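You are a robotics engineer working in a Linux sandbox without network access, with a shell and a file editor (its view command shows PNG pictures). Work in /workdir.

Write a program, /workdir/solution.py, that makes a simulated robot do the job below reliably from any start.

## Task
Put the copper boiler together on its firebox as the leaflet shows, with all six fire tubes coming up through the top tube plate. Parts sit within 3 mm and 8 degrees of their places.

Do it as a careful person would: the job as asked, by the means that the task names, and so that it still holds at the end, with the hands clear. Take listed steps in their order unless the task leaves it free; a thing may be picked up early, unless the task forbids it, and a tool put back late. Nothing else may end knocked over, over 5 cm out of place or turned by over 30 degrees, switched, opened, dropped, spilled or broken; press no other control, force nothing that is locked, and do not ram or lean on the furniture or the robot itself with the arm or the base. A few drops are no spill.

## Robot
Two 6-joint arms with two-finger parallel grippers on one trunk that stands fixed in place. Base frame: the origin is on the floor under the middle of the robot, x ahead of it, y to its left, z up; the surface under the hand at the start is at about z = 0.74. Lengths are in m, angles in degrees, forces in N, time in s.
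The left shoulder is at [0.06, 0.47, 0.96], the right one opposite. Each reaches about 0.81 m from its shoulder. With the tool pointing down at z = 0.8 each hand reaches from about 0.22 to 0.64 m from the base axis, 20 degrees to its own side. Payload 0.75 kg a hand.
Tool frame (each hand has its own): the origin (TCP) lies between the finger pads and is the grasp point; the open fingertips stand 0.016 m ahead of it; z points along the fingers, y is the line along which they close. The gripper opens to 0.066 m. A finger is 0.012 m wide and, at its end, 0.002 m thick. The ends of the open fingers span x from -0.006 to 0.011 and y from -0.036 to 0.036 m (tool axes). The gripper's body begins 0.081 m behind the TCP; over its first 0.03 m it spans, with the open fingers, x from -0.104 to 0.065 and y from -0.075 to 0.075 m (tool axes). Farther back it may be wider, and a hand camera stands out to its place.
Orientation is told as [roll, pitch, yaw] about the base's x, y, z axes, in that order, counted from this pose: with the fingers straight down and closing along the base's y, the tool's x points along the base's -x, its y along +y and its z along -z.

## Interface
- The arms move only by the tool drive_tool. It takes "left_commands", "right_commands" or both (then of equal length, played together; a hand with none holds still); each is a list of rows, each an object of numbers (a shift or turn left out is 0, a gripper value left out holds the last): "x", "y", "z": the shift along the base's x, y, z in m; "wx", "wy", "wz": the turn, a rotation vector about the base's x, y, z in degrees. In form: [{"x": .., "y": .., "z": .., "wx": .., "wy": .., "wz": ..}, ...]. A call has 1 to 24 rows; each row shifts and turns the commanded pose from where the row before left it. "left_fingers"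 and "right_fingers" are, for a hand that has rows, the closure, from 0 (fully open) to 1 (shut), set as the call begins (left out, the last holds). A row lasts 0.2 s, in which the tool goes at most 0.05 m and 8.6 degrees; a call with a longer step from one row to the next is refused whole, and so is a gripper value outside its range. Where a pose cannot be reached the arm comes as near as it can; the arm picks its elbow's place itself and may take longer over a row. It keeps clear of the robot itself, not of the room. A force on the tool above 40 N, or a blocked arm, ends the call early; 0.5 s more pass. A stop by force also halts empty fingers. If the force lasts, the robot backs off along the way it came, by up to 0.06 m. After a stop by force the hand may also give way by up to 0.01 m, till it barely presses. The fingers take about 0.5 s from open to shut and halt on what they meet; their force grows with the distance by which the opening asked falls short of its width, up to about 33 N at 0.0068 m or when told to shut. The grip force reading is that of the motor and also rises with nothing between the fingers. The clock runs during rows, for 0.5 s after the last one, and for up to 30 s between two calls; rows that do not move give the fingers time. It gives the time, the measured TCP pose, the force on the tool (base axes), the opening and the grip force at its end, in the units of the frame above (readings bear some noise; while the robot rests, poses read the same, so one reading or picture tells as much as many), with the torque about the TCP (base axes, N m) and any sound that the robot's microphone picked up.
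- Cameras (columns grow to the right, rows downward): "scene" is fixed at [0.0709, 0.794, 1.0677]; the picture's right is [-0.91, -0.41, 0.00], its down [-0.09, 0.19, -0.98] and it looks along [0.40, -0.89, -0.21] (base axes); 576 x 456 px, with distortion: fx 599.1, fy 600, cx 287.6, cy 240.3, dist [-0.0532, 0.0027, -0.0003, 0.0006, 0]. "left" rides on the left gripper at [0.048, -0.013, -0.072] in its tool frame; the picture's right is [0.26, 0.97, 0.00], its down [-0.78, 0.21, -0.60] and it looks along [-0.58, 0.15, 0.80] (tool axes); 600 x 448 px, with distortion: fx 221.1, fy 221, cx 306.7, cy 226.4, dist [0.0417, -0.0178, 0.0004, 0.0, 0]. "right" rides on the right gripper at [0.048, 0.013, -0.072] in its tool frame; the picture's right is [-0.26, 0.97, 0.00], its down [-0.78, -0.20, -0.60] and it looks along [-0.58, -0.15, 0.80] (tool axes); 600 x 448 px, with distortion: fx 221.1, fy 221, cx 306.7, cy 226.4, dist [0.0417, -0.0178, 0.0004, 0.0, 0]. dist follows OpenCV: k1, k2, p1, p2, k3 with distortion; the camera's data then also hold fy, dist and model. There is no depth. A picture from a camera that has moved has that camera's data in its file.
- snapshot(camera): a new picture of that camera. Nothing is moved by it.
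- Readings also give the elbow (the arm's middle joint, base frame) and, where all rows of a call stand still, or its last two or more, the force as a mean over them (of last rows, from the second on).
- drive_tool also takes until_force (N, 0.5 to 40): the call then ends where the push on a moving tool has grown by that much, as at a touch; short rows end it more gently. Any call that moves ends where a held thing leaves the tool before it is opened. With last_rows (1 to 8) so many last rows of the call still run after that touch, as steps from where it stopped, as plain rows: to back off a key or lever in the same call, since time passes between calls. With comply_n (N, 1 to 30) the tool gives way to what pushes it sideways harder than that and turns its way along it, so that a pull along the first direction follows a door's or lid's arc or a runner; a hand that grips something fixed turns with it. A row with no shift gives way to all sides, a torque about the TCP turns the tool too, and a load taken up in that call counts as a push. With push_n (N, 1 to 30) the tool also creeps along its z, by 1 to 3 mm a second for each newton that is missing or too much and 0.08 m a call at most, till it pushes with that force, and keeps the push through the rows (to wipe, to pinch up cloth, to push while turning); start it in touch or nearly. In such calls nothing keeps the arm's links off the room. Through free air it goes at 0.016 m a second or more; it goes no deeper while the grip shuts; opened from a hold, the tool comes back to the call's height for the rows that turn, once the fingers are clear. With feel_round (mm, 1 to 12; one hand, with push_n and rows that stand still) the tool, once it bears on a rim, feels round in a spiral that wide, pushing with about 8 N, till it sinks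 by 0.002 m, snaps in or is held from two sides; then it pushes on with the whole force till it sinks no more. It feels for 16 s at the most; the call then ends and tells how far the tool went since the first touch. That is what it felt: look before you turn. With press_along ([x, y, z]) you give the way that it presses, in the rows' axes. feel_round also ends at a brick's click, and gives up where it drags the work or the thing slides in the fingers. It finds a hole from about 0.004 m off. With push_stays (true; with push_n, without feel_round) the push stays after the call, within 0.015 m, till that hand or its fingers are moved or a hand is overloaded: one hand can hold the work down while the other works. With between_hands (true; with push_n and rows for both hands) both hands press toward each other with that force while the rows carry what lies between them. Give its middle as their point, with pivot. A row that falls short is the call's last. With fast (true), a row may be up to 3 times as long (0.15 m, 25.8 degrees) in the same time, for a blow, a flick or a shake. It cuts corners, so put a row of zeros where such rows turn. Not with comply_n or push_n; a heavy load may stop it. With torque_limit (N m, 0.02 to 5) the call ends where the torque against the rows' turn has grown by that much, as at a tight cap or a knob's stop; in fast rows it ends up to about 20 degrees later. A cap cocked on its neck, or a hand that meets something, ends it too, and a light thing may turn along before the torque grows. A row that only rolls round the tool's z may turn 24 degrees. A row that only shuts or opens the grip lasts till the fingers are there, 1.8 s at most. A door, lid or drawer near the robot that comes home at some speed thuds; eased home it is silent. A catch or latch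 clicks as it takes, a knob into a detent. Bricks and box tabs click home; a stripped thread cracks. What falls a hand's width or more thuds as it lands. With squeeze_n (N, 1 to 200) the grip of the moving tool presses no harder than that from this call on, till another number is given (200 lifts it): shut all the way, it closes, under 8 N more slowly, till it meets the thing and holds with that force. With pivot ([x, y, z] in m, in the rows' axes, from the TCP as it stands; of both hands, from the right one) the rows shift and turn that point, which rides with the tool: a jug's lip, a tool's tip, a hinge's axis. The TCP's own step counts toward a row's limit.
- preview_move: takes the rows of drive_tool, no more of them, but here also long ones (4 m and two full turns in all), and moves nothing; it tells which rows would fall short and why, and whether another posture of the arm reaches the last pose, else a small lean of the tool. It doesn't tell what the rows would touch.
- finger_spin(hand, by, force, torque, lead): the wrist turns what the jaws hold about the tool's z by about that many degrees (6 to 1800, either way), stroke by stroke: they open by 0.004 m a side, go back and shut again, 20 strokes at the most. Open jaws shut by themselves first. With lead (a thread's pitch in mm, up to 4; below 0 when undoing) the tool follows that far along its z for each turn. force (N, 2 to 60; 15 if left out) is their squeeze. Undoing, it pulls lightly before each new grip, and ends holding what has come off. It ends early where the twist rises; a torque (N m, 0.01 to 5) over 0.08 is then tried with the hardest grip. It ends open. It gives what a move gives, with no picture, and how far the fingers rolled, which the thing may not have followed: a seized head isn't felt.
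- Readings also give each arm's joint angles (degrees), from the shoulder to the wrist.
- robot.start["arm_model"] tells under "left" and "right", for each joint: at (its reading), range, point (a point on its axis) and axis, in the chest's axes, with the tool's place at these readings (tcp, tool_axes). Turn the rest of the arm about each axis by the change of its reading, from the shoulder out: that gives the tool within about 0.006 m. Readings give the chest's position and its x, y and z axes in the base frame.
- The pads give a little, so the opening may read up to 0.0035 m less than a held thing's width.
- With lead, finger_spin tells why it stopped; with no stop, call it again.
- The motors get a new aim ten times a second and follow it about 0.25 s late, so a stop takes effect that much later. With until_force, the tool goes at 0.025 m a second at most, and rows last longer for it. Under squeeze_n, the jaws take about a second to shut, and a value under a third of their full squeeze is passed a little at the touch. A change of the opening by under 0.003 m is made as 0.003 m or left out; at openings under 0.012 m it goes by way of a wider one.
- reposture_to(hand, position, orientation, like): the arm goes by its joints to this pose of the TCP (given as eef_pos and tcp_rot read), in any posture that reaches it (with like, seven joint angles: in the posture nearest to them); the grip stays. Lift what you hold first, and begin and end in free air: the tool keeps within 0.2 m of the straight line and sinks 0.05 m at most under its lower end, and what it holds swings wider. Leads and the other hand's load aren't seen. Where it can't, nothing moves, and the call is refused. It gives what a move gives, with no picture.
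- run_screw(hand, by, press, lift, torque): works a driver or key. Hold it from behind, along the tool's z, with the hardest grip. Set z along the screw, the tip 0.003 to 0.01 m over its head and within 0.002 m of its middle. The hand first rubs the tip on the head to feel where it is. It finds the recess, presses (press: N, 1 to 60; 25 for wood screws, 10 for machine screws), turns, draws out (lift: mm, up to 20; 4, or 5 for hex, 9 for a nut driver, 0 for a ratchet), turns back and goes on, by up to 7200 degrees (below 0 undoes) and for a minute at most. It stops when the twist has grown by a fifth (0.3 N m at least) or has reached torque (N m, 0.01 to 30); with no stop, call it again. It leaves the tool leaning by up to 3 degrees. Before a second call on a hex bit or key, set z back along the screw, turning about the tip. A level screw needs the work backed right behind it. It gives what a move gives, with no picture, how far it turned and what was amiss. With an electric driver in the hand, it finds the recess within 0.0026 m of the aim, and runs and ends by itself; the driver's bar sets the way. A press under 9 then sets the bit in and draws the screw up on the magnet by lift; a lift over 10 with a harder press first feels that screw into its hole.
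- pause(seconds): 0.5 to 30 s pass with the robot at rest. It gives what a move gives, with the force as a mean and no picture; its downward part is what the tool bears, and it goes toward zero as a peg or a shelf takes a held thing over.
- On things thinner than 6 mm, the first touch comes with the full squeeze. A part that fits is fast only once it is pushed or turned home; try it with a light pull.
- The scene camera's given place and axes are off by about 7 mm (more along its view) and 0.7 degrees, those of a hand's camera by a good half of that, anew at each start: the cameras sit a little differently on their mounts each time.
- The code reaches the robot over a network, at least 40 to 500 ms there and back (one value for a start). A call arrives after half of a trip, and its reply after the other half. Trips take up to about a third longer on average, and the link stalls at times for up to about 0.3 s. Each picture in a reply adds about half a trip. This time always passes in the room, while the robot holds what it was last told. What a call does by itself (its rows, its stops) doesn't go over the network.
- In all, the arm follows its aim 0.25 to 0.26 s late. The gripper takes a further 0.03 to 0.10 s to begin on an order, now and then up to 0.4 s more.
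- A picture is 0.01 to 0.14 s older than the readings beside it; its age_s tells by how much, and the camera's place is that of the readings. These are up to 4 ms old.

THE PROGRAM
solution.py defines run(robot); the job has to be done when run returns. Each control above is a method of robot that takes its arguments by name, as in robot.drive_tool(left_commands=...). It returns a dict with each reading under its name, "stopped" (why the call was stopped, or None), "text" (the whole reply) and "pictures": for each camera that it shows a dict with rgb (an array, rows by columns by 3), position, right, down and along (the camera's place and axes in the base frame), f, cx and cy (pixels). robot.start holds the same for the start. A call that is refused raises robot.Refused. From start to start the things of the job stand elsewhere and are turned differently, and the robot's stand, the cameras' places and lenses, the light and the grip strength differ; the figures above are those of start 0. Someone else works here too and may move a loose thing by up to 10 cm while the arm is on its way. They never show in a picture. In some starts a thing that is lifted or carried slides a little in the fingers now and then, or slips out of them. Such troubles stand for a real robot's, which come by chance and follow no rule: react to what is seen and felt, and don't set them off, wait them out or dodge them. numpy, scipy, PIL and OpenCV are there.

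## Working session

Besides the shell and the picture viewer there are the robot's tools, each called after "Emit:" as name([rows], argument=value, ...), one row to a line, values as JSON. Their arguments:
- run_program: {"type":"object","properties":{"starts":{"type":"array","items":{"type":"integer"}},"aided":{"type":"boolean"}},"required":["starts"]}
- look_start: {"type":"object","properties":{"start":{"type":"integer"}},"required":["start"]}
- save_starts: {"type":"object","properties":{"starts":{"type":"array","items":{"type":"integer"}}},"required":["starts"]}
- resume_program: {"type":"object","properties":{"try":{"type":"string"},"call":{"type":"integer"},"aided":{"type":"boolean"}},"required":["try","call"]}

Start 0 reads:
time: 0.0
left_eef_pos: [0.3032, 0.1828, 1.0835]
left_tcp_rot: [0.4, 0.4, 0.0]
left_contact_force: [0.0, 0.4, 0.3]
left_torque: [-0.03, -0.01, 0.01]
left_opening: 0.066
left_grip_force: 0.0
left_joint angles: [49.7, 3.8, 0.0, 80.8, 0.1, 95.9, 49.6]
left_elbow: [0.111, 0.409, 1.255]
right_eef_pos: [0.3417, -0.0923, 1.0333]
right_tcp_rot: [-0.6, 0.4, 0.0]
right_contact_force: [0.2, 0.1, 0.5]
right_torque: [-0.01, -0.02, 0.01]
right_opening: 0.066
right_grip_force: 0.1
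right_joint angles: [53.3, 23.6, 0.0, 62.2, 0.0, 95.0, 53.2]
right_elbow: [0.164, -0.33, 1.2109]
chest position: [-0.0001, 0.0, 0.96]
chest axes: [[1.0, 0.0, 0.0], [0.0, 1.0, 0.0], [0.0, 0.0, 1.0]]
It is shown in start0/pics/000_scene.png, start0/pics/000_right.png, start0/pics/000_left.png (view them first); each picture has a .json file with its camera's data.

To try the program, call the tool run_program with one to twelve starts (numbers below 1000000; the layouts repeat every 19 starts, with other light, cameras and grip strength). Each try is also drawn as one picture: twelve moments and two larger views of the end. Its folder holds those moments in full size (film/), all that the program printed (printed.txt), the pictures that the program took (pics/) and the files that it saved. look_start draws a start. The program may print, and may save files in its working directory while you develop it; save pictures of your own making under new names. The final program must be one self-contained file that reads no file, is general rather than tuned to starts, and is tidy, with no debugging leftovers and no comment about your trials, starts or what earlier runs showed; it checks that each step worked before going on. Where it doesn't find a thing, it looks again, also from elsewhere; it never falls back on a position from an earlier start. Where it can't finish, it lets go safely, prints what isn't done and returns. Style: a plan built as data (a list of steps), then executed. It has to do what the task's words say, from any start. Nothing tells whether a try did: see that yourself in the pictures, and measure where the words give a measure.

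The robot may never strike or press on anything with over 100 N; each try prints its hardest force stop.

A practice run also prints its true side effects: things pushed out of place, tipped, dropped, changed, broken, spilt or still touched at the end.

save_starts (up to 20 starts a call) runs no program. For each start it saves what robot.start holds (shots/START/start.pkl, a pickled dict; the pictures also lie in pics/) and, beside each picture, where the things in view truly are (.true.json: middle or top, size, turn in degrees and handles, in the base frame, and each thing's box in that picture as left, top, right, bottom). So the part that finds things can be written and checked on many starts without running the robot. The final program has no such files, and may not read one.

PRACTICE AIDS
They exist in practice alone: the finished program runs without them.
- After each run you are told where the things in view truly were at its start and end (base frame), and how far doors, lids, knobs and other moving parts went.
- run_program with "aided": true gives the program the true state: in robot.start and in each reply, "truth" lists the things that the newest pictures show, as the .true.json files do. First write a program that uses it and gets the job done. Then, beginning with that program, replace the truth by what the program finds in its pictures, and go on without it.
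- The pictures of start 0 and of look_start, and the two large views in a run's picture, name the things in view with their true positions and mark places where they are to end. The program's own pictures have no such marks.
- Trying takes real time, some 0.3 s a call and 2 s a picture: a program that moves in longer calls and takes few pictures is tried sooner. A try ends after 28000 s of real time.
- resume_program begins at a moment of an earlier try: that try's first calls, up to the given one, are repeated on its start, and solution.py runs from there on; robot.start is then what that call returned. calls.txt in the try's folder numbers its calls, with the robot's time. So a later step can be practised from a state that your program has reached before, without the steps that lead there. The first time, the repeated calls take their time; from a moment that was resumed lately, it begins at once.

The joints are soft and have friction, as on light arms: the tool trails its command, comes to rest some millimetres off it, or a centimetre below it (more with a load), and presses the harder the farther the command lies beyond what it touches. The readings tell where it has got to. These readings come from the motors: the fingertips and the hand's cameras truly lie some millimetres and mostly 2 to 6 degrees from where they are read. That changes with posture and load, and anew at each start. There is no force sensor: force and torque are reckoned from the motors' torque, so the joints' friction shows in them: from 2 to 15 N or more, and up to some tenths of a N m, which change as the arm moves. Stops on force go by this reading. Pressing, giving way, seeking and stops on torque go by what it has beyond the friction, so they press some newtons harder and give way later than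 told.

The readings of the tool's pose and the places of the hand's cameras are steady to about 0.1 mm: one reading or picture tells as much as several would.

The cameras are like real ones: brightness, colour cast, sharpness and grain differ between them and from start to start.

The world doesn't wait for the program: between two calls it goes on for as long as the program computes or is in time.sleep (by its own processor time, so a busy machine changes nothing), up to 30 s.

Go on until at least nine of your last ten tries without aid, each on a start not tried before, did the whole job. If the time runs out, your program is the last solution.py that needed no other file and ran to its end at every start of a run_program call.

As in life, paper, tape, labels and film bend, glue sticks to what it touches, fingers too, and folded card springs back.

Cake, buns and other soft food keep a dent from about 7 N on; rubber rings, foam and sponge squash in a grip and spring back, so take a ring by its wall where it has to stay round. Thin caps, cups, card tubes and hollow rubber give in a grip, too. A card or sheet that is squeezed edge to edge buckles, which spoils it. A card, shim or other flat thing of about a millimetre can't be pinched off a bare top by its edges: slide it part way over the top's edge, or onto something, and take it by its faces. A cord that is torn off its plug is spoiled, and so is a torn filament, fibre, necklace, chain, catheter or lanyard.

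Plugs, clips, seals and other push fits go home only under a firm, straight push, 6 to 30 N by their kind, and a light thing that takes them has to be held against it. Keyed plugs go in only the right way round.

```bash
cd /workdir; ls -laR . | head -50; cat start0/pics/*.json; nproc; free -g; python3 -c "import cv2, scipy, numpy; print(cv2.__version__, scipy.__version__, numpy.__version__)"; pip list 2>/dev/null
```

```text
.:
total 16
drwxr-xr-x  4 agent agent 4096 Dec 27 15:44 .
drwxr-xr-x 22 root  root  4096 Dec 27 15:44 ..
drwxr-xr-x  2 agent agent 4096 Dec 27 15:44 pics
drwxr-xr-x  3 agent agent 4096 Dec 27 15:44 start0

./pics:
total 8
drwxr-xr-x 2 agent agent 4096 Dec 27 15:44 .
drwxr-xr-x 4 agent agent 4096 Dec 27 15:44 ..

./start0:
total 12
drwxr-xr-x 3 agent agent 4096 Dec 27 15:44 .
drwxr-xr-x 4 agent agent 4096 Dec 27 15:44 ..
drwxr-xr-x 2 agent agent 4096 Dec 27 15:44 pics

./start0/pics:
total 1064
drwxr-xr-x 2 agent agent   4096 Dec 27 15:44 .
drwxr-xr-x 3 agent agent   4096 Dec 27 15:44 ..
-rw-r--r-- 1 agent agent    269 Jan  1  1970 000_left.json
-rw-r--r-- 1 agent agent 321121 Jan  1  1970 000_left.png
-rw-r--r-- 1 agent agent    276 Jan  1  1970 000_right.json
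-rw-r--r-- 1 agent agent 349405 Jan  1  1970 000_right.png
-rw-r--r-- 1 agent agent    276 Jan  1  1970 000_scene.json
-rw-r--r-- 1 agent agent 390560 Jan  1  1970 000_scene.png
{"position": [0.2559, 0.1689, 1.1561], "right": [-0.2568, 0.9664, 0.009], "down": [0.7805, 0.2019, 0.5917], "along": [0.57, 0.159, -0.8061], "f": 221.1, "cx": 306.7, "cy": 226.4, "fy": 221.0, "dist": [0.0417, -0.0178, 0.0004, 0.0, 0], "model": "radial", "age_s": 0.106}{"position": [0.2937, -0.0786, 1.1068], "right": [0.2541, 0.9671, -0.0112], "down": [0.7808, -0.1982, 0.5924], "along": [0.5707, -0.1593, -0.8055], "f": 221.1, "cx": 306.7, "cy": 226.4, "fy": 221.0, "dist": [0.0417, -0.0178, 0.0004, 0.0, 0], "model": "radial", "age_s": 0.113}{"position": [0.0709, 0.794, 1.0677], "right": [-0.912, -0.4103, 0.0], "down": [-0.0877, 0.1948, -0.9769], "along": [0.4008, -0.8909, -0.2137], "f": 599.1, "cx": 287.6, "cy": 240.3, "fy": 600.0, "dist": [-0.0532, 0.0027, -0.0003, 0.0006, 0], "model": "radial", "age_s": 0.109}2
               total        used        free      shared  buff/cache   available
Mem:               3           0           3           0           0           3
Swap:              0           0           0
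4.12.0 1.16.1 2.3.5
```

View /workdir/start0/pics/000_scene.png

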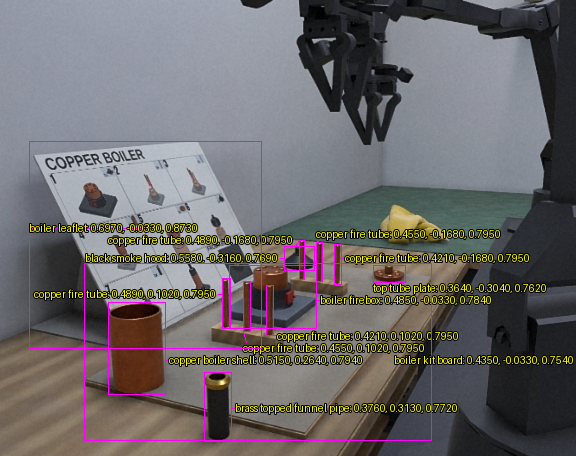

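View /workdir/start0/pics/000_right.png

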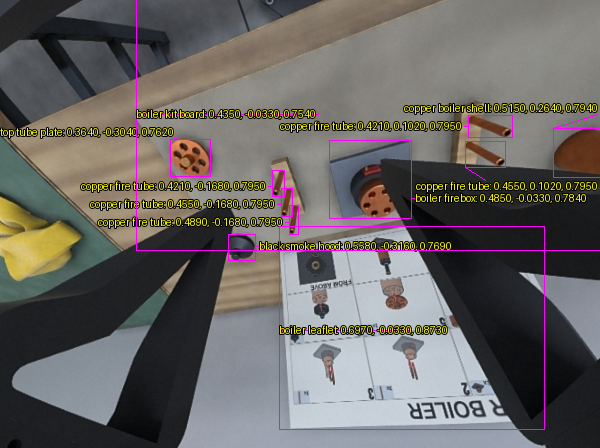

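View /workdir/start0/pics/000_left.png

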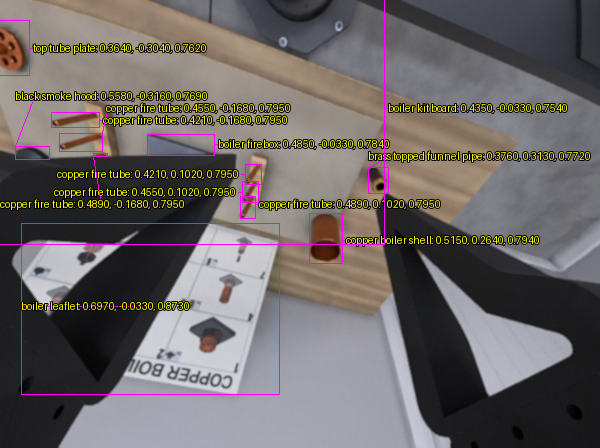

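Emit:
save_starts(starts=[0,1,2,3,4,5,6,7,8,9,10,11,12,13,14,15,16,17,18])

```text
shots/0: start.pkl, pics/000_scene.true.json, pics/000_right.true.json, pics/000_left.true.json
shots/1: start.pkl, pics/000_scene.true.json, pics/000_right.true.json, pics/000_left.true.json
shots/2: start.pkl, pics/000_scene.true.json, pics/000_right.true.json, pics/000_left.true.json
shots/3: start.pkl, pics/000_scene.true.json, pics/000_right.true.json, pics/000_left.true.json
shots/4: start.pkl, pics/000_scene.true.json, pics/000_right.true.json, pics/000_left.true.json
shots/5: start.pkl, pics/000_scene.true.json, pics/000_right.true.json, pics/000_left.true.json
shots/6: start.pkl, pics/000_scene.true.json, pics/000_right.true.json, pics/000_left.true.json
shots/7: start.pkl, pics/000_scene.true.json, pics/000_right.true.json, pics/000_left.true.json
shots/8: start.pkl, pics/000_scene.true.json, pics/000_right.true.json, pics/000_left.true.json
shots/9: start.pkl, pics/000_scene.true.json, pics/000_right.true.json, pics/000_left.true.json
shots/10: start.pkl, pics/000_scene.true.json, pics/000_right.true.json, pics/000_left.true.json
shots/11: start.pkl, pics/000_scene.true.json, pics/000_right.true.json, pics/000_left.true.json
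shots/12: start.pkl, pics/000_scene.true.json, pics/000_right.true.json, pics/000_left.true.json
shots/13: start.pkl, pics/000_scene.true.json, pics/000_right.true.json, pics/000_left.true.json
shots/14: start.pkl, pics/000_scene.true.json, pics/000_right.true.json, pics/000_left.true.json
shots/15: start.pkl, pics/000_scene.true.json, pics/000_right.true.json, pics/000_left.true.json
shots/16: start.pkl, pics/000_scene.true.json, pics/000_right.true.json, pics/000_left.true.json
shots/17: start.pkl, pics/000_scene.true.json, pics/000_right.true.json, pics/000_left.true.json
shots/18: start.pkl, pics/000_scene.true.json, pics/000_right.true.json, pics/000_left.true.json
```

```bash
cd /workdir; ls shots/0 shots/0/pics; cat shots/0/pics/000_scene.true.json; echo; python3 -c "
import pickle
d=pickle.load(open('shots/0/start.pkl','rb'))
for k,v in d.items():
    if k=='pictures':
        for c,p in v.items(): print(c,{a:(b.shape if a=='rgb' else b) for a,b in p.items()})
    else: print(k,':',repr(v))
"
```

```text
shots/0:
pics
start.pkl

shots/0/pics:
000_left.json
000_left.png
000_left.true.json
000_right.json
000_right.png
000_right.true.json
000_scene.json
000_scene.png
000_scene.true.json
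{"time_s": 0.0, "things": [{"name": "copper fire tube", "centre": [0.421, 0.102, 0.795], "size": [0.009, 0.009, 0.085], "yaw": -90.0, "tilt": 0, "foot_top_z": [0.753, 0.838], "box": [266, 285, 273, 335]}, {"name": "copper fire tube", "centre": [0.421, -0.168, 0.795], "size": [0.009, 0.009, 0.085], "yaw": -90.0, "tilt": 0, "foot_top_z": [0.753, 0.838], "box": [334, 244, 341, 284]}, {"name": "copper fire tube", "centre": [0.455, 0.102, 0.795], "size": [0.009, 0.009, 0.085], "yaw": -90.0, "tilt": 0, "foot_top_z": [0.753, 0.838], "box": [243, 281, 250, 331]}, {"name": "copper fire tube", "centre": [0.455, -0.168, 0.795], "size": [0.009, 0.009, 0.085], "yaw": -90.0, "tilt": 0, "foot_top_z": [0.753, 0.838], "box": [316, 242, 322, 281]}, {"name": "copper fire tube", "centre": [0.489, 0.102, 0.795], "size": [0.009, 0.009, 0.085], "yaw": -90.0, "tilt": 0, "foot_top_z": [0.753, 0.838], "box": [222, 278, 230, 328]}, {"name": "copper fire tube", "centre": [0.489, -0.168, 0.795], "size": [0.009, 0.009, 0.085], "yaw": -90.0, "tilt": 0, "foot_top_z": [0.753, 0.838], "box": [299, 240, 304, 279]}, {"name": "copper boiler shell", "centre": [0.515, 0.264, 0.794], "size": [0.06, 0.06, 0.09], "yaw": -107.0, "tilt": 0, "foot_top_z": [0.749, 0.839], "box": [108, 302, 165, 394]}, {"name": "top tube plate", "centre": [0.364, -0.304, 0.762], "size": [0.06, 0.06, 0.026], "yaw": -66.0, "tilt": 0, "foot_top_z": [0.749, 0.775], "box": [373, 265, 405, 282]}, {"name": "black smoke hood", "centre": [0.558, -0.316, 0.769], "size": [0.06, 0.06, 0.04], "yaw": 158.0, "tilt": 0, "foot_top_z": [0.749, 0.789], "box": [284, 246, 314, 270]}, {"name": "brass topped funnel pipe", "centre": [0.376, 0.313, 0.772], "size": [0.027, 0.027, 0.065], "yaw": 34.0, "tilt": 0, "foot_top_z": [0.74, 0.805], "box": [204, 372, 231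, 441]}, {"name": "boiler firebox", "centre": [0.485, -0.033, 0.784], "size": [0.12, 0.11, 0.07], "yaw": -90.0, "tilt": 0, "foot_top_z": [0.749, 0.819], "box": [229, 265, 316, 328]}, {"name": "boiler kit board", "centre": [0.435, -0.033, 0.754], "size": [0.64, 0.29, 0.029], "yaw": -90.0, "tilt": 0, "foot_top_z": [0.74, 0.769], "box": [84, 263, 431, 440]}, {"name": "boiler leaflet", "centre": [0.697, -0.033, 0.873], "size": [0.42, 0.193, 0.265], "yaw": -90.0, "tilt": 0, "foot_top_z": [0.74, 1.005], "box": [29, 141, 261, 348]}]}
stopped : None
text : 'time: 0.0\nleft_eef_pos: [0.3032, 0.1828, 1.0835]\nleft_tcp_rot: [0.4, 0.4, 0.0]\nleft_contact_force: [0.0, 0.4, 0.3]\nleft_torque: [-0.03, -0.01, 0.01]\nleft_opening: 0.066\nleft_grip_force: 0.0\nleft_joint angles: [49.7, 3.8, 0.0, 80.8, 0.1, 95.9, 49.6]\nleft_elbow: [0.111, 0.409, 1.255]\nright_eef_pos: [0.3417, -0.0923, 1.0333]\nright_tcp_rot: [-0.6, 0.4, 0.0]\nright_contact_force: [0.2, 0.1, 0.5]\nright_torque: [-0.01, -0.02, 0.01]\nright_opening: 0.066\nright_grip_force: 0.1\nright_joint angles: [53.3, 23.6, 0.0, 62.2, 0.0, 95.0, 53.2]\nright_elbow: [0.164, -0.33, 1.2109]\nchest position: [-0.0001, 0.0, 0.96]\nchest axes: [[1.0, 0.0, 0.0], [0.0, 1.0, 0.0], [0.0, 0.0, 1.0]]'
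time : 0.0
left_eef_pos : [0.3032, 0.1828, 1.0835]
left_tcp_rot : [0.4, 0.4, 0.0]
left_contact_force : [0.0, 0.4, 0.3]
left_torque : [-0.03, -0.01, 0.01]
left_opening : 0.066
left_grip_force : 0.0
left_joint angles : [49.7, 3.8, 0.0, 80.8, 0.1, 95.9, 49.6]
left_elbow : [0.111, 0.409, 1.255]
right_eef_pos : [0.3417, -0.0923, 1.0333]
right_tcp_rot : [-0.6, 0.4, 0.0]
right_contact_force : [0.2, 0.1, 0.5]
right_torque : [-0.01, -0.02, 0.01]
right_opening : 0.066
right_grip_force : 0.1
right_joint angles : [53.3, 23.6, 0.0, 62.2, 0.0, 95.0, 53.2]
right_elbow : [0.164, -0.33, 1.2109]
chest position : [-0.0001, 0.0, 0.96]
chest axes : [[1.0, 0.0, 0.0], [0.0, 1.0, 0.0], [0.0, 0.0, 1.0]]
scene {'position': array([0.0709, 0.794 , 1.0677]), 'right': array([-0.912 , -0.4103,  0.    ]), 'down': array([-0.0877,  0.1948, -0.9769]), 'along': array([ 0.4008, -0.8909, -0.2137]), 'f': 599.1, 'cx': 287.6, 'cy': 240.3, 'fy': 600.0, 'dist': array([-0.0532,  0.0027, -0.0003,  0.0006,  0.    ]), 'model': 'radial', 'age_s': 0.109, 'rgb': (456, 576, 3)}
right {'position': array([ 0.2937, -0.0786,  1.1068]), 'right': array([ 0.2541,  0.9671, -0.0112]), 'down': array([ 0.7808, -0.1982,  0.5924]), 'along': array([ 0.5707, -0.1593, -0.8055]), 'f': 221.1, 'cx': 306.7, 'cy': 226.4, 'fy': 221.0, 'dist': array([ 0.0417, -0.0178,  0.0004,  0.    ,  0.    ]), 'model': 'radial', 'age_s': 0.113, 'rgb': (448, 600, 3)}
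left {'position': array([0.2559, 0.1689, 1.1561]), 'right': array([-0.2568,  0.9664,  0.009 ]), 'down': array([0.7805, 0.2019, 0.5917]), 'along': array([ 0.57  ,  0.159 , -0.8061]), 'f': 221.1, 'cx': 306.7, 'cy': 226.4, 'fy': 221.0, 'dist': array([ 0.0417, -0.0178,  0.0004,  0.    ,  0.    ]), 'model': 'radial', 'age_s': 0.106, 'rgb': (448, 600, 3)}
arm_model : {'left': {'at': [49.69, 3.84, 0.0, 80.84, 0.09, 95.88, 49.63], 'range': [[-175.0, 175.0], [-104.0, 70.0], [0.0, 0.0], [2.0, 178.0], [-175.0, 175.0], [-105.0, 126.0], [-175.0, 175.0]], 'point': [[0.06, 0.47, -0.0481], [0.06, 0.47, 0.0], [0.06, 0.47, 0.0], [0.1114, 0.4094, 0.2953], [0.2403, 0.2575, 0.3139], [0.3047, 0.1816, 0.3232], [0.3039, 0.1823, 0.2184]], 'axis': [[0.0, 0.0, -1.0], [0.7625, 0.647, 0.0], [0.0, 0.0, 0.0], [0.7625, 0.647, 0.0], [-0.6442, 0.7592, -0.0928], [0.7626, 0.6469, -0.0016], [0.0075, -0.0064, 1.0]], 'slides': [False, False, False, False, False, False, False], 'tcp': [0.3033, 0.1829, 0.1234], 'tool_axes': [[-1.0, 0.0003, 0.0067], [0.0004, 1.0, 0.0064], [-0.0067, 0.0064, -1.0]]}, 'right': {'at': [53.31, 23.6, 0.0, 62.19, -0.01, 94.95, 53.22], 'range': [[-175.0, 175.0], [-104.0, 70.0], [0.0, 0.0], [2.0, 178.0], [-175.0, 175.0], [-105.0, 126.0], [-175.0, 175.0]], 'point': [[0.06, -0.47, -0.048], [0.06, -0.47, 0.0], [0.06, -0.47, 0.0], [0.1644, -0.3299, 0.2511], [0.2835, -0.17, 0.2658], [0.3431, -0.09, 0.2731], [0.3423, -0.0911, 0.1684]], 'axis': [[0.0, 0.0, 1.0], [-0.8019, 0.5975, 0.0], [0.0, 0.0, 0.0], [-0.8019, 0.5975, 0.0], [0.5958, 0.7997, 0.0735], [-0.8019, 0.5975, -0.0002], [-0.0076, -0.0104, -0.9999]], 'slides': [False, False, False, False, False, False, False], 'tcp': [0.3417, -0.0921, 0.0734], 'tool_axes': [[-1.0, -0.0008, 0.0068], [-0.0008, 0.9999, -0.0104], [-0.0068, -0.0104, -0.9999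]]}}
```

```bash
cd /workdir; python3 -c "
import json,pickle
for s in range(19):
    seen={}
    print('== start',s)
    d=pickle.load(open(f'shots/{s}/start.pkl','rb'))
    print('  L',d['left_eef_pos'],'R',d['right_eef_pos'],'chest',d['chest position'],'scene',d['pictures']['scene']['position'],d['pictures']['scene']['along'], d['arm_model']['left']['point'][1])
    for c in ['scene','left','right']:
        for t in json.load(open(f'shots/{s}/pics/000_{c}.true.json'))['things']:
            k=(t['name'],tuple(t['centre']))
            if k not in seen:
                seen[k]=1
                if 'tube'==t['name'][-4:]: print('   tube',t['centre'],t['size'][0],t['size'][2],end=';')
                else: print('\n  ',t['name'],t['centre'],t['size'],t['yaw'],t['foot_top_z'],{a:b for a,b in t.items() if a not in ('name','centre','size','yaw','foot_top_z','box','tilt')},end='')
    print()
"
```

```text
== start 0
  L [0.3032, 0.1828, 1.0835] R [0.3417, -0.0923, 1.0333] chest [-0.0001, 0.0, 0.96] scene [0.0709 0.794  1.0677] [ 0.4008 -0.8909 -0.2137] [0.06, 0.47, 0.0]
   tube [0.421, 0.102, 0.795] 0.009 0.085;   tube [0.421, -0.168, 0.795] 0.009 0.085;   tube [0.455, 0.102, 0.795] 0.009 0.085;   tube [0.455, -0.168, 0.795] 0.009 0.085;   tube [0.489, 0.102, 0.795] 0.009 0.085;   tube [0.489, -0.168, 0.795] 0.009 0.085;
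   copper boiler shell [0.515, 0.264, 0.794] [0.06, 0.06, 0.09] -107.0 [0.749, 0.839] {}
   top tube plate [0.364, -0.304, 0.762] [0.06, 0.06, 0.026] -66.0 [0.749, 0.775] {}
   black smoke hood [0.558, -0.316, 0.769] [0.06, 0.06, 0.04] 158.0 [0.749, 0.789] {}
   brass topped funnel pipe [0.376, 0.313, 0.772] [0.027, 0.027, 0.065] 34.0 [0.74, 0.805] {}
   boiler firebox [0.485, -0.033, 0.784] [0.12, 0.11, 0.07] -90.0 [0.749, 0.819] {}
   boiler kit board [0.435, -0.033, 0.754] [0.64, 0.29, 0.029] -90.0 [0.74, 0.769] {}
   boiler leaflet [0.697, -0.033, 0.873] [0.42, 0.193, 0.265] -90.0 [0.74, 1.005] {}
== start 1
  L [0.3231, 0.1453, 1.0564] R [0.343, -0.0855, 0.9746] chest [-0.0001, -0.0001, 0.9602] scene [-0.0198  1.0356  1.2758] [ 0.377  -0.8696 -0.3189] [0.06, 0.47, 0.0]
   tube [0.421, 0.102, 0.795] 0.009 0.085;   tube [0.421, -0.168, 0.795] 0.009 0.085;   tube [0.455, 0.102, 0.795] 0.009 0.085;   tube [0.455, -0.168, 0.795] 0.009 0.085;   tube [0.489, 0.102, 0.795] 0.009 0.085;   tube [0.489, -0.168, 0.795] 0.009 0.085;
   copper boiler shell [0.367, 0.265, 0.794] [0.06, 0.06, 0.09] 62.0 [0.749, 0.839] {}
   top tube plate [0.404, -0.362, 0.76] [0.06, 0.06, 0.026] -25.0 [0.736, 0.784] {}
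   black smoke hood [0.496, -0.332, 0.769] [0.06, 0.06, 0.04] 70.0 [0.749, 0.789] {}
   brass topped funnel pipe [0.451, 0.265, 0.781] [0.027, 0.027, 0.065] 94.0 [0.749, 0.814] {}
   boiler kit board [0.435, -0.033, 0.754] [0.64, 0.29, 0.029] -90.0 [0.74, 0.769] {}
   boiler firebox [0.485, -0.033, 0.784] [0.12, 0.11, 0.07] -90.0 [0.749, 0.819] {}
   boiler leaflet [0.697, -0.033, 0.873] [0.42, 0.193, 0.265] -90.0 [0.74, 1.005] {}
== start 2
  L [0.375, 0.1854, 1.0208] R [0.3414, -0.0917, 0.9745] chest [-0.0, -0.0002, 0.9601] scene [-0.2923  0.5118  1.2832] [ 0.7266 -0.5587 -0.3998] [0.06, 0.47, 0.0]
   tube [0.321, 0.102, 0.795] 0.009 0.085;   tube [0.321, -0.168, 0.795] 0.009 0.085;   tube [0.355, 0.102, 0.795] 0.009 0.085;   tube [0.355, -0.168, 0.795] 0.009 0.085;   tube [0.389, 0.102, 0.795] 0.009 0.085;   tube [0.389, -0.168, 0.795] 0.009 0.085;
   copper boiler shell [0.369, 0.235, 0.794] [0.06, 0.06, 0.09] 16.0 [0.749, 0.839] {}
   top tube plate [0.297, -0.33, 0.762] [0.06, 0.06, 0.026] 12.0 [0.749, 0.775] {}
   black smoke hood [0.439, -0.319, 0.769] [0.06, 0.06, 0.04] -158.0 [0.749, 0.789] {}
   brass topped funnel pipe [0.376, 0.307, 0.772] [0.027, 0.027, 0.065] 172.0 [0.74, 0.805] {}
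   boiler firebox [0.385, -0.033, 0.784] [0.12, 0.11, 0.07] -90.0 [0.749, 0.819] {}
   boiler kit board [0.335, -0.033, 0.754] [0.64, 0.29, 0.029] -90.0 [0.74, 0.769] {}
   boiler leaflet [0.599, -0.026, 0.873] [0.42, 0.193, 0.265] -89.0 [0.74, 1.005] {}
== start 3
  L [0.3296, 0.1288, 1.0062] R [0.2684, -0.1098, 1.072] chest [-0.0, -0.0002, 0.96] scene [-0.0104 -1.2303  1.1371] [ 0.3295  0.9223 -0.2019] [0.06, 0.47, 0.0]
   tube [0.371, 0.052, 0.795] 0.009 0.085;   tube [0.371, -0.218, 0.795] 0.009 0.085;   tube [0.405, 0.052, 0.795] 0.009 0.085;   tube [0.405, -0.218, 0.795] 0.009 0.085;   tube [0.439, 0.052, 0.795] 0.009 0.085;   tube [0.439, -0.218, 0.795] 0.009 0.085;
   copper boiler shell [0.477, 0.255, 0.791] [0.06, 0.06, 0.09] 78.0 [0.739, 0.843] {}
   top tube plate [0.391, -0.325, 0.762] [0.06, 0.06, 0.026] 45.0 [0.749, 0.775] {}
   black smoke hood [0.424, -0.423, 0.765] [0.06, 0.06, 0.04] -84.0 [0.739, 0.791] {}
   brass topped funnel pipe [0.296, 0.268, 0.772] [0.027, 0.027, 0.065] 150.0 [0.74, 0.805] {}
   boiler firebox [0.435, -0.083, 0.784] [0.12, 0.11, 0.07] -90.0 [0.749, 0.819] {}
   boiler kit board [0.385, -0.083, 0.754] [0.64, 0.29, 0.029] -90.0 [0.74, 0.769] {}
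   boiler leaflet [0.647, -0.089, 0.873] [0.42, 0.193, 0.265] -91.0 [0.74, 1.005] {}
== start 4
  L [0.3408, 0.0976, 0.9761] R [0.3738, -0.1862, 0.9761] chest [0.0, 0.0, 0.96] scene [ 0.0217 -0.821   1.2145] [ 0.4015  0.8124 -0.4228] [0.06, 0.47, 0.0]
   tube [0.371, 0.052, 0.795] 0.009 0.085;   tube [0.371, -0.218, 0.795] 0.009 0.085;   tube [0.405, 0.052, 0.795] 0.009 0.085;   tube [0.405, -0.218, 0.795] 0.009 0.085;   tube [0.439, 0.052, 0.795] 0.009 0.085;   tube [0.439, -0.218, 0.795] 0.009 0.085;
   copper boiler shell [0.503, 0.209, 0.794] [0.06, 0.06, 0.09] 94.0 [0.749, 0.839] {}
   top tube plate [0.343, -0.395, 0.762] [0.06, 0.06, 0.026] -39.0 [0.749, 0.775] {}
   black smoke hood [0.464, -0.382, 0.769] [0.06, 0.06, 0.04] 165.0 [0.749, 0.789] {}
   brass topped funnel pipe [0.395, 0.177, 0.781] [0.027, 0.027, 0.065] 70.0 [0.749, 0.814] {}
   boiler firebox [0.435, -0.083, 0.784] [0.12, 0.11, 0.07] -90.0 [0.749, 0.819] {}
   boiler kit board [0.385, -0.083, 0.754] [0.64, 0.29, 0.029] -90.0 [0.74, 0.769] {}
   boiler leaflet [0.648, -0.134, 0.873] [0.42, 0.193, 0.265] -90.0 [0.74, 1.005] {}
== start 5
  L [0.3125, 0.1676, 1.0822] R [0.3255, -0.1391, 0.9992] chest [0.0001, 0.0001, 0.96] scene [ 0.0269 -0.855   1.1807] [ 0.3301  0.8752 -0.3538] [0.06, 0.47, 0.0]
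   tube [0.321, 0.102, 0.795] 0.009 0.085;   tube [0.321, -0.168, 0.795] 0.009 0.085;   tube [0.355, 0.102, 0.795] 0.009 0.085;   tube [0.355, -0.168, 0.795] 0.009 0.085;   tube [0.389, 0.102, 0.795] 0.009 0.085;   tube [0.389, -0.168, 0.795] 0.009 0.085;
   copper boiler shell [0.299, 0.302, 0.791] [0.06, 0.06, 0.09] -99.0 [0.739, 0.844] {}
   top tube plate [0.267, -0.288, 0.762] [0.06, 0.06, 0.026] 8.0 [0.749, 0.775] {}
   black smoke hood [0.404, -0.376, 0.765] [0.06, 0.06, 0.04] -117.0 [0.738, 0.792] {}
   brass topped funnel pipe [0.456, 0.279, 0.781] [0.027, 0.027, 0.065] -34.0 [0.749, 0.814] {}
   boiler firebox [0.385, -0.033, 0.784] [0.12, 0.11, 0.07] -90.0 [0.749, 0.819] {}
   boiler kit board [0.335, -0.033, 0.754] [0.64, 0.29, 0.029] -90.0 [0.74, 0.769] {}
   boiler leaflet [0.597, -0.033, 0.873] [0.42, 0.193, 0.265] -90.0 [0.74, 1.005] {}
== start 6
  L [0.3078, 0.176, 1.0986] R [0.2777, -0.0828, 1.056] chest [-0.0, -0.0, 0.9599] scene [ 0.0541 -0.7783  1.1709] [ 0.4091  0.8481 -0.3368] [0.06, 0.47, 0.0]
   tube [0.371, 0.152, 0.795] 0.009 0.085;   tube [0.371, -0.118, 0.795] 0.009 0.085;   tube [0.405, 0.152, 0.795] 0.009 0.085;   tube [0.405, -0.118, 0.795] 0.009 0.085;   tube [0.439, 0.152, 0.795] 0.009 0.085;   tube [0.439, -0.118, 0.795] 0.009 0.085;
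   copper boiler shell [0.459, 0.298, 0.794] [0.06, 0.06, 0.09] 66.0 [0.749, 0.839] {}
   top tube plate [0.312, -0.256, 0.762] [0.06, 0.06, 0.026] -11.0 [0.749, 0.775] {}
   black smoke hood [0.426, -0.32, 0.766] [0.06, 0.06, 0.04] 39.0 [0.737, 0.794] {}
   brass topped funnel pipe [0.37, 0.331, 0.781] [0.027, 0.027, 0.065] -18.0 [0.749, 0.814] {}
   boiler firebox [0.435, 0.017, 0.784] [0.12, 0.11, 0.07] -90.0 [0.749, 0.819] {}
   boiler kit board [0.385, 0.017, 0.754] [0.64, 0.29, 0.029] -90.0 [0.74, 0.769] {}
   boiler leaflet [0.646, 0.041, 0.873] [0.42, 0.193, 0.265] -91.0 [0.74, 1.005] {}
== start 7
  L [0.2793, 0.0782, 1.0609] R [0.3173, -0.1574, 1.0329] chest [0.0001, 0.0, 0.9599] scene [0.1038 0.9741 1.2807] [ 0.2669 -0.9007 -0.3427] [0.06, 0.47, 0.0]
   tube [0.421, 0.052, 0.795] 0.009 0.085;   tube [0.421, -0.218, 0.795] 0.009 0.085;   tube [0.455, 0.052, 0.795] 0.009 0.085;   tube [0.455, -0.218, 0.795] 0.009 0.085;   tube [0.489, 0.052, 0.795] 0.009 0.085;   tube [0.489, -0.218, 0.795] 0.009 0.085;
   copper boiler shell [0.479, 0.154, 0.794] [0.06, 0.06, 0.09] -64.0 [0.749, 0.839] {}
   top tube plate [0.379, -0.418, 0.759] [0.06, 0.06, 0.026] 121.0 [0.736, 0.781] {}
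   black smoke hood [0.482, -0.371, 0.769] [0.06, 0.06, 0.04] -17.0 [0.749, 0.789] {}
   brass topped funnel pipe [0.383, 0.218, 0.781] [0.027, 0.027, 0.065] -96.0 [0.749, 0.814] {}
   boiler kit board [0.435, -0.083, 0.754] [0.64, 0.29, 0.029] -90.0 [0.74, 0.769] {}
   boiler firebox [0.485, -0.083, 0.784] [0.12, 0.11, 0.07] -90.0 [0.749, 0.819] {}
   boiler leaflet [0.701, -0.071, 0.873] [0.42, 0.193, 0.265] -90.0 [0.74, 1.005] {}
== start 8
  L [0.282, 0.0683, 1.0595] R [0.2617, -0.1248, 1.091] chest [0.0, 0.0, 0.9601] scene [ 0.1288 -0.9053  1.2071] [ 0.3574  0.8528 -0.3808] [0.06, 0.47, 0.0]
   tube [0.421, 0.002, 0.795] 0.009 0.085;   tube [0.421, -0.268, 0.795] 0.009 0.085;   tube [0.455, 0.002, 0.795] 0.009 0.085;   tube [0.455, -0.268, 0.795] 0.009 0.085;   tube [0.489, 0.002, 0.795] 0.009 0.085;   tube [0.489, -0.268, 0.795] 0.009 0.085;
   copper boiler shell [0.458, 0.142, 0.794] [0.06, 0.06, 0.09] 146.0 [0.749, 0.839] {}
   top tube plate [0.391, -0.401, 0.762] [0.06, 0.06, 0.026] -158.0 [0.749, 0.775] {}
   black smoke hood [0.559, -0.412, 0.769] [0.06, 0.06, 0.04] 28.0 [0.749, 0.789] {}
   brass topped funnel pipe [0.353, 0.129, 0.781] [0.027, 0.027, 0.065] -100.0 [0.749, 0.814] {}
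   boiler kit board [0.435, -0.133, 0.754] [0.64, 0.29, 0.029] -90.0 [0.74, 0.769] {}
   boiler firebox [0.485, -0.133, 0.784] [0.12, 0.11, 0.07] -90.0 [0.749, 0.819] {}
== start 9
  L [0.3947, 0.2016, 1.0133] R [0.3452, -0.0769, 1.0294] chest [0.0001, 0.0, 0.9602] scene [-0.1191 -0.2929  2.0516] [ 0.3761  0.2442 -0.8938] [0.06, 0.47, 0.0]
   tube [0.321, 0.102, 0.795] 0.009 0.085;   tube [0.321, -0.168, 0.795] 0.009 0.085;   tube [0.355, 0.102, 0.795] 0.009 0.085;   tube [0.355, -0.168, 0.795] 0.009 0.085;   tube [0.389, 0.102, 0.795] 0.009 0.085;   tube [0.389, -0.168, 0.795] 0.009 0.085;
   copper boiler shell [0.389, 0.275, 0.794] [0.06, 0.06, 0.09] 93.0 [0.749, 0.839] {}
   top tube plate [0.323, -0.297, 0.762] [0.06, 0.06, 0.026] 178.0 [0.749, 0.775] {}
   black smoke hood [0.429, -0.334, 0.769] [0.06, 0.06, 0.04] -24.0 [0.749, 0.789] {}
   brass topped funnel pipe [0.322, 0.243, 0.781] [0.027, 0.027, 0.065] -26.0 [0.749, 0.814] {}
   boiler firebox [0.385, -0.033, 0.784] [0.12, 0.11, 0.07] -90.0 [0.749, 0.819] {}
   boiler kit board [0.335, -0.033, 0.754] [0.64, 0.29, 0.029] -90.0 [0.74, 0.769] {}
   boiler leaflet [0.593, -0.016, 0.873] [0.42, 0.193, 0.265] -90.0 [0.74, 1.005] {}
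== start 10
  L [0.339, 0.2455, 1.1042] R [0.347, -0.0669, 0.9749] chest [-0.0001, -0.0001, 0.96] scene [0.0286 0.7417 1.239 ] [ 0.2753 -0.8532 -0.4431] [0.06, 0.47, 0.0]
   tube [0.271, 0.152, 0.795] 0.009 0.085;   tube [0.271, -0.118, 0.795] 0.009 0.085;   tube [0.305, 0.152, 0.795] 0.009 0.085;   tube [0.305, -0.118, 0.795] 0.009 0.085;   tube [0.339, 0.152, 0.795] 0.009 0.085;   tube [0.339, -0.118, 0.795] 0.009 0.085;
   copper boiler shell [0.35, 0.3, 0.794] [0.06, 0.06, 0.09] 41.0 [0.749, 0.839] {}
   top tube plate [0.235, -0.301, 0.762] [0.06, 0.06, 0.026] 65.0 [0.749, 0.775] {}
   black smoke hood [0.392, -0.235, 0.769] [0.06, 0.06, 0.04] 132.0 [0.749, 0.789] {}
   brass topped funnel pipe [0.282, 0.321, 0.781] [0.027, 0.027, 0.065] -179.0 [0.749, 0.814] {}
   boiler firebox [0.335, 0.017, 0.784] [0.12, 0.11, 0.07] -90.0 [0.749, 0.819] {}
   boiler kit board [0.285, 0.017, 0.754] [0.64, 0.29, 0.029] -90.0 [0.74, 0.769] {}
   boiler leaflet [0.544, 0.039, 0.873] [0.42, 0.193, 0.265] -89.0 [0.74, 1.005] {}
== start 11
  L [0.3262, 0.1377, 1.0341] R [0.3654, -0.2028, 1.0056] chest [-0.0001, 0.0, 0.9599] scene [ 0.1981 -0.8722  1.0657] [ 0.2263  0.9405 -0.2536] [0.06, 0.47, 0.0]
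   tube [0.371, 0.052, 0.795] 0.009 0.085;   tube [0.371, -0.218, 0.795] 0.009 0.085;   tube [0.405, 0.052, 0.795] 0.009 0.085;   tube [0.405, -0.218, 0.795] 0.009 0.085;   tube [0.439, 0.052, 0.795] 0.009 0.085;   tube [0.439, -0.218, 0.795] 0.009 0.085;
   copper boiler shell [0.501, 0.218, 0.794] [0.06, 0.06, 0.09] 158.0 [0.749, 0.839] {}
   top tube plate [0.368, -0.363, 0.762] [0.06, 0.06, 0.026] -60.0 [0.749, 0.775] {}
   black smoke hood [0.499, -0.326, 0.769] [0.06, 0.06, 0.04] -111.0 [0.749, 0.789] {}
   brass topped funnel pipe [0.333, 0.271, 0.752] [0.027, 0.027, 0.065] 11.0 [0.734, 0.77] {}
   boiler firebox [0.435, -0.083, 0.784] [0.12, 0.11, 0.07] -90.0 [0.749, 0.819] {}
   boiler kit board [0.385, -0.083, 0.754] [0.64, 0.29, 0.029] -90.0 [0.74, 0.769] {}
   boiler leaflet [0.649, -0.099, 0.873] [0.42, 0.193, 0.265] -89.0 [0.74, 1.005] {}
== start 12
  L [0.3447, 0.0835, 1.0305] R [0.4217, -0.2896, 1.007] chest [-0.0, 0.0001, 0.96] scene [-0.1406  0.5137  1.2266] [ 0.6343 -0.6702 -0.3853] [0.06, 0.47, 0.0]
   tube [0.371, 0.002, 0.795] 0.009 0.085;   tube [0.371, -0.268, 0.795] 0.009 0.085;   tube [0.405, 0.002, 0.795] 0.009 0.085;   tube [0.405, -0.268, 0.795] 0.009 0.085;   tube [0.439, 0.002, 0.795] 0.009 0.085;   tube [0.439, -0.268, 0.795] 0.009 0.085;
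   copper boiler shell [0.476, 0.172, 0.794] [0.06, 0.06, 0.09] -29.0 [0.749, 0.839] {}
   top tube plate [0.366, -0.435, 0.762] [0.06, 0.06, 0.026] 177.0 [0.749, 0.775] {}
   black smoke hood [0.464, -0.438, 0.769] [0.06, 0.06, 0.04] 177.0 [0.749, 0.789] {}
   brass topped funnel pipe [0.292, 0.131, 0.781] [0.027, 0.027, 0.065] -95.0 [0.749, 0.814] {}
   boiler firebox [0.435, -0.133, 0.784] [0.12, 0.11, 0.07] -90.0 [0.749, 0.819] {}
   boiler kit board [0.385, -0.133, 0.754] [0.64, 0.29, 0.029] -90.0 [0.74, 0.769] {}
   boiler leaflet [0.648, -0.114, 0.873] [0.42, 0.193, 0.265] -91.0 [0.74, 1.005] {}
== start 13
  L [0.3105, 0.1714, 1.0619] R [0.2638, -0.1191, 1.0845] chest [-0.0001, 0.0001, 0.96] scene [ 0.1341 -0.819   1.2386] [ 0.2745  0.8628 -0.4245] [0.06, 0.47, 0.0]
   tube [0.371, 0.102, 0.795] 0.009 0.085;   tube [0.371, -0.168, 0.795] 0.009 0.085;   tube [0.405, 0.102, 0.795] 0.009 0.085;   tube [0.405, -0.168, 0.795] 0.009 0.085;   tube [0.439, 0.102, 0.795] 0.009 0.085;   tube [0.439, -0.168, 0.795] 0.009 0.085;
   copper boiler shell [0.522, 0.28, 0.791] [0.06, 0.06, 0.09] 158.0 [0.738, 0.844] {}
   top tube plate [0.324, -0.279, 0.762] [0.06, 0.06, 0.026] -112.0 [0.749, 0.775] {}
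   black smoke hood [0.453, -0.363, 0.767] [0.06, 0.06, 0.04] -164.0 [0.738, 0.796] {}
   brass topped funnel pipe [0.446, 0.236, 0.781] [0.027, 0.027, 0.065] 170.0 [0.749, 0.814] {}
   boiler firebox [0.435, -0.033, 0.784] [0.12, 0.11, 0.07] -90.0 [0.749, 0.819] {}
   boiler kit board [0.385, -0.033, 0.754] [0.64, 0.29, 0.029] -90.0 [0.74, 0.769] {}
== start 14
  L [0.324, 0.1429, 1.039] R [0.3068, -0.1777, 1.1045] chest [0.0002, 0.0001, 0.9601] scene [-0.2706  0.4601  1.1886] [ 0.7387 -0.5856 -0.3337] [0.06, 0.47, 0.0]
   tube [0.321, 0.052, 0.795] 0.009 0.085;   tube [0.321, -0.218, 0.795] 0.009 0.085;   tube [0.355, 0.052, 0.795] 0.009 0.085;   tube [0.355, -0.218, 0.795] 0.009 0.085;   tube [0.389, 0.052, 0.795] 0.009 0.085;   tube [0.389, -0.218, 0.795] 0.009 0.085;
   copper boiler shell [0.424, 0.19, 0.794] [0.06, 0.06, 0.09] 143.0 [0.749, 0.839] {}
   top tube plate [0.345, -0.415, 0.759] [0.06, 0.06, 0.026] 39.0 [0.736, 0.783] {}
   black smoke hood [0.32, -0.319, 0.769] [0.06, 0.06, 0.04] 73.0 [0.749, 0.789] {}
   brass topped funnel pipe [0.294, 0.191, 0.781] [0.027, 0.027, 0.065] -170.0 [0.749, 0.814] {}
   boiler firebox [0.385, -0.083, 0.784] [0.12, 0.11, 0.07] -90.0 [0.749, 0.819] {}
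   boiler kit board [0.335, -0.083, 0.754] [0.64, 0.29, 0.029] -90.0 [0.74, 0.769] {}
   boiler leaflet [0.597, -0.083, 0.873] [0.42, 0.193, 0.265] -90.0 [0.74, 1.005] {}
== start 15
  L [0.2804, 0.0754, 1.0527] R [0.3129, -0.1658, 1.0511] chest [0.0, -0.0001, 0.96] scene [ 0.1057 -0.8926  1.091 ] [ 0.2695  0.9253 -0.2668] [0.06, 0.47, 0.0]
   tube [0.371, 0.052, 0.795] 0.009 0.085;   tube [0.371, -0.218, 0.795] 0.009 0.085;   tube [0.405, 0.052, 0.795] 0.009 0.085;   tube [0.405, -0.218, 0.795] 0.009 0.085;   tube [0.439, 0.052, 0.795] 0.009 0.085;   tube [0.439, -0.218, 0.795] 0.009 0.085;
   copper boiler shell [0.343, 0.158, 0.794] [0.06, 0.06, 0.09] 33.0 [0.749, 0.839] {}
   top tube plate [0.325, -0.412, 0.76] [0.06, 0.06, 0.026] 143.0 [0.735, 0.785] {}
   black smoke hood [0.416, -0.339, 0.769] [0.06, 0.06, 0.04] 178.0 [0.749, 0.789] {}
   brass topped funnel pipe [0.311, 0.271, 0.752] [0.027, 0.027, 0.065] -149.0 [0.734, 0.77] {}
   boiler firebox [0.435, -0.083, 0.784] [0.12, 0.11, 0.07] -90.0 [0.749, 0.819] {}
   boiler kit board [0.385, -0.083, 0.754] [0.64, 0.29, 0.029] -90.0 [0.74, 0.769] {}
   boiler leaflet [0.647, -0.083, 0.873] [0.42, 0.193, 0.265] -90.0 [0.74, 1.005] {}
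== start 16
  L [0.3388, 0.2462, 1.0187] R [0.3439, -0.0816, 0.9745] chest [-0.0002, 0.0002, 0.9599] scene [-0.2136 -0.5668  1.2522] [ 0.5814  0.6933 -0.4259] [0.06, 0.47, 0.0]
   tube [0.321, 0.152, 0.795] 0.009 0.085;   tube [0.321, -0.118, 0.795] 0.009 0.085;   tube [0.355, 0.152, 0.795] 0.009 0.085;   tube [0.355, -0.118, 0.795] 0.009 0.085;   tube [0.389, 0.152, 0.795] 0.009 0.085;   tube [0.389, -0.118, 0.795] 0.009 0.085;
   copper boiler shell [0.472, 0.304, 0.794] [0.06, 0.06, 0.09] 172.0 [0.749, 0.839] {}
   top tube plate [0.282, -0.284, 0.762] [0.06, 0.06, 0.026] -24.0 [0.749, 0.775] {}
   black smoke hood [0.387, -0.234, 0.769] [0.06, 0.06, 0.04] 175.0 [0.749, 0.789] {}
   brass topped funnel pipe [0.242, 0.371, 0.752] [0.027, 0.027, 0.065] 13.0 [0.734, 0.77] {}
   boiler firebox [0.385, 0.017, 0.784] [0.12, 0.11, 0.07] -90.0 [0.749, 0.819] {}
   boiler kit board [0.335, 0.017, 0.754] [0.64, 0.29, 0.029] -90.0 [0.74, 0.769] {}
   boiler leaflet [0.597, 0.017, 0.873] [0.42, 0.193, 0.265] -90.0 [0.74, 1.005] {}
== start 17
  L [0.3212, 0.1495, 1.012] R [0.2762, -0.0879, 1.0629] chest [-0.0001, 0.0001, 0.96] scene [ 0.1077 -0.776   1.1104] [ 0.3785  0.8798 -0.2877] [0.06, 0.47, 0.0]
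   tube [0.421, 0.102, 0.795] 0.009 0.085;   tube [0.421, -0.168, 0.795] 0.009 0.085;   tube [0.455, 0.102, 0.795] 0.009 0.085;   tube [0.455, -0.168, 0.795] 0.009 0.085;   tube [0.489, 0.102, 0.795] 0.009 0.085;   tube [0.489, -0.168, 0.795] 0.009 0.085;
   copper boiler shell [0.515, 0.228, 0.794] [0.06, 0.06, 0.09] 17.0 [0.749, 0.839] {}
   top tube plate [0.362, -0.311, 0.762] [0.06, 0.06, 0.026] 5.0 [0.749, 0.775] {}
   black smoke hood [0.513, -0.293, 0.769] [0.06, 0.06, 0.04] 165.0 [0.749, 0.789] {}
   brass topped funnel pipe [0.469, 0.321, 0.772] [0.027, 0.027, 0.065] -73.0 [0.74, 0.805] {}
   boiler kit board [0.435, -0.033, 0.754] [0.64, 0.29, 0.029] -90.0 [0.74, 0.769] {}
   boiler firebox [0.485, -0.033, 0.784] [0.12, 0.11, 0.07] -90.0 [0.749, 0.819] {}
== start 18
  L [0.3495, 0.231, 1.058] R [0.2859, -0.0482, 1.0667] chest [0.0, 0.0002, 0.96] scene [0.1576 0.814  1.1417] [ 0.2525 -0.9071 -0.3368] [0.06, 0.47, 0.0]
   tube [0.371, 0.152, 0.795] 0.009 0.085;   tube [0.371, -0.118, 0.795] 0.009 0.085;   tube [0.405, 0.152, 0.795] 0.009 0.085;   tube [0.405, -0.118, 0.795] 0.009 0.085;   tube [0.439, 0.152, 0.795] 0.009 0.085;   tube [0.439, -0.118, 0.795] 0.009 0.085;
   copper boiler shell [0.505, 0.296, 0.794] [0.06, 0.06, 0.09] -167.0 [0.749, 0.839] {}
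   top tube plate [0.325, -0.267, 0.762] [0.06, 0.06, 0.026] 19.0 [0.749, 0.775] {}
   black smoke hood [0.494, -0.276, 0.769] [0.06, 0.06, 0.04] 9.0 [0.749, 0.789] {}
   brass topped funnel pipe [0.31, 0.299, 0.781] [0.027, 0.027, 0.065] -34.0 [0.749, 0.814] {}
   boiler firebox [0.435, 0.017, 0.784] [0.12, 0.11, 0.07] -90.0 [0.749, 0.819] {}
   boiler kit board [0.385, 0.017, 0.754] [0.64, 0.29, 0.029] -90.0 [0.74, 0.769] {}
   boiler leaflet [0.648, 0.007, 0.873] [0.42, 0.193, 0.265] -91.0 [0.74, 1.005] {}
```

```bash
cd /workdir; mkdir -p v; python3 -c "
import cv2,numpy as np
ims=[cv2.imread(f'shots/{s}/pics/000_scene.png') for s in range(19)]
print([i.shape for i in ims])
ims=[cv2.resize(i,(576,456)) for i in ims]
ims.append(np.zeros_like(ims[0]))
cv2.imwrite('v/scenes1.png',np.vstack([np.hstack(ims[i:i+3]) for i in (0,3,6)]))
cv2.imwrite('v/scenes2.png',np.vstack([np.hstack(ims[i:i+3]) for i in (9,12,15)]))
"
```

```text
[(456, 576, 3), (456, 576, 3), (456, 576, 3), (456, 576, 3), (456, 576, 3), (456, 576, 3), (456, 576, 3), (456, 576, 3), (456, 576, 3), (456, 576, 3), (456, 576, 3), (456, 576, 3), (456, 576, 3), (456, 576, 3), (456, 576, 3), (456, 576, 3), (456, 576, 3), (456, 576, 3), (456, 576, 3)]
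```

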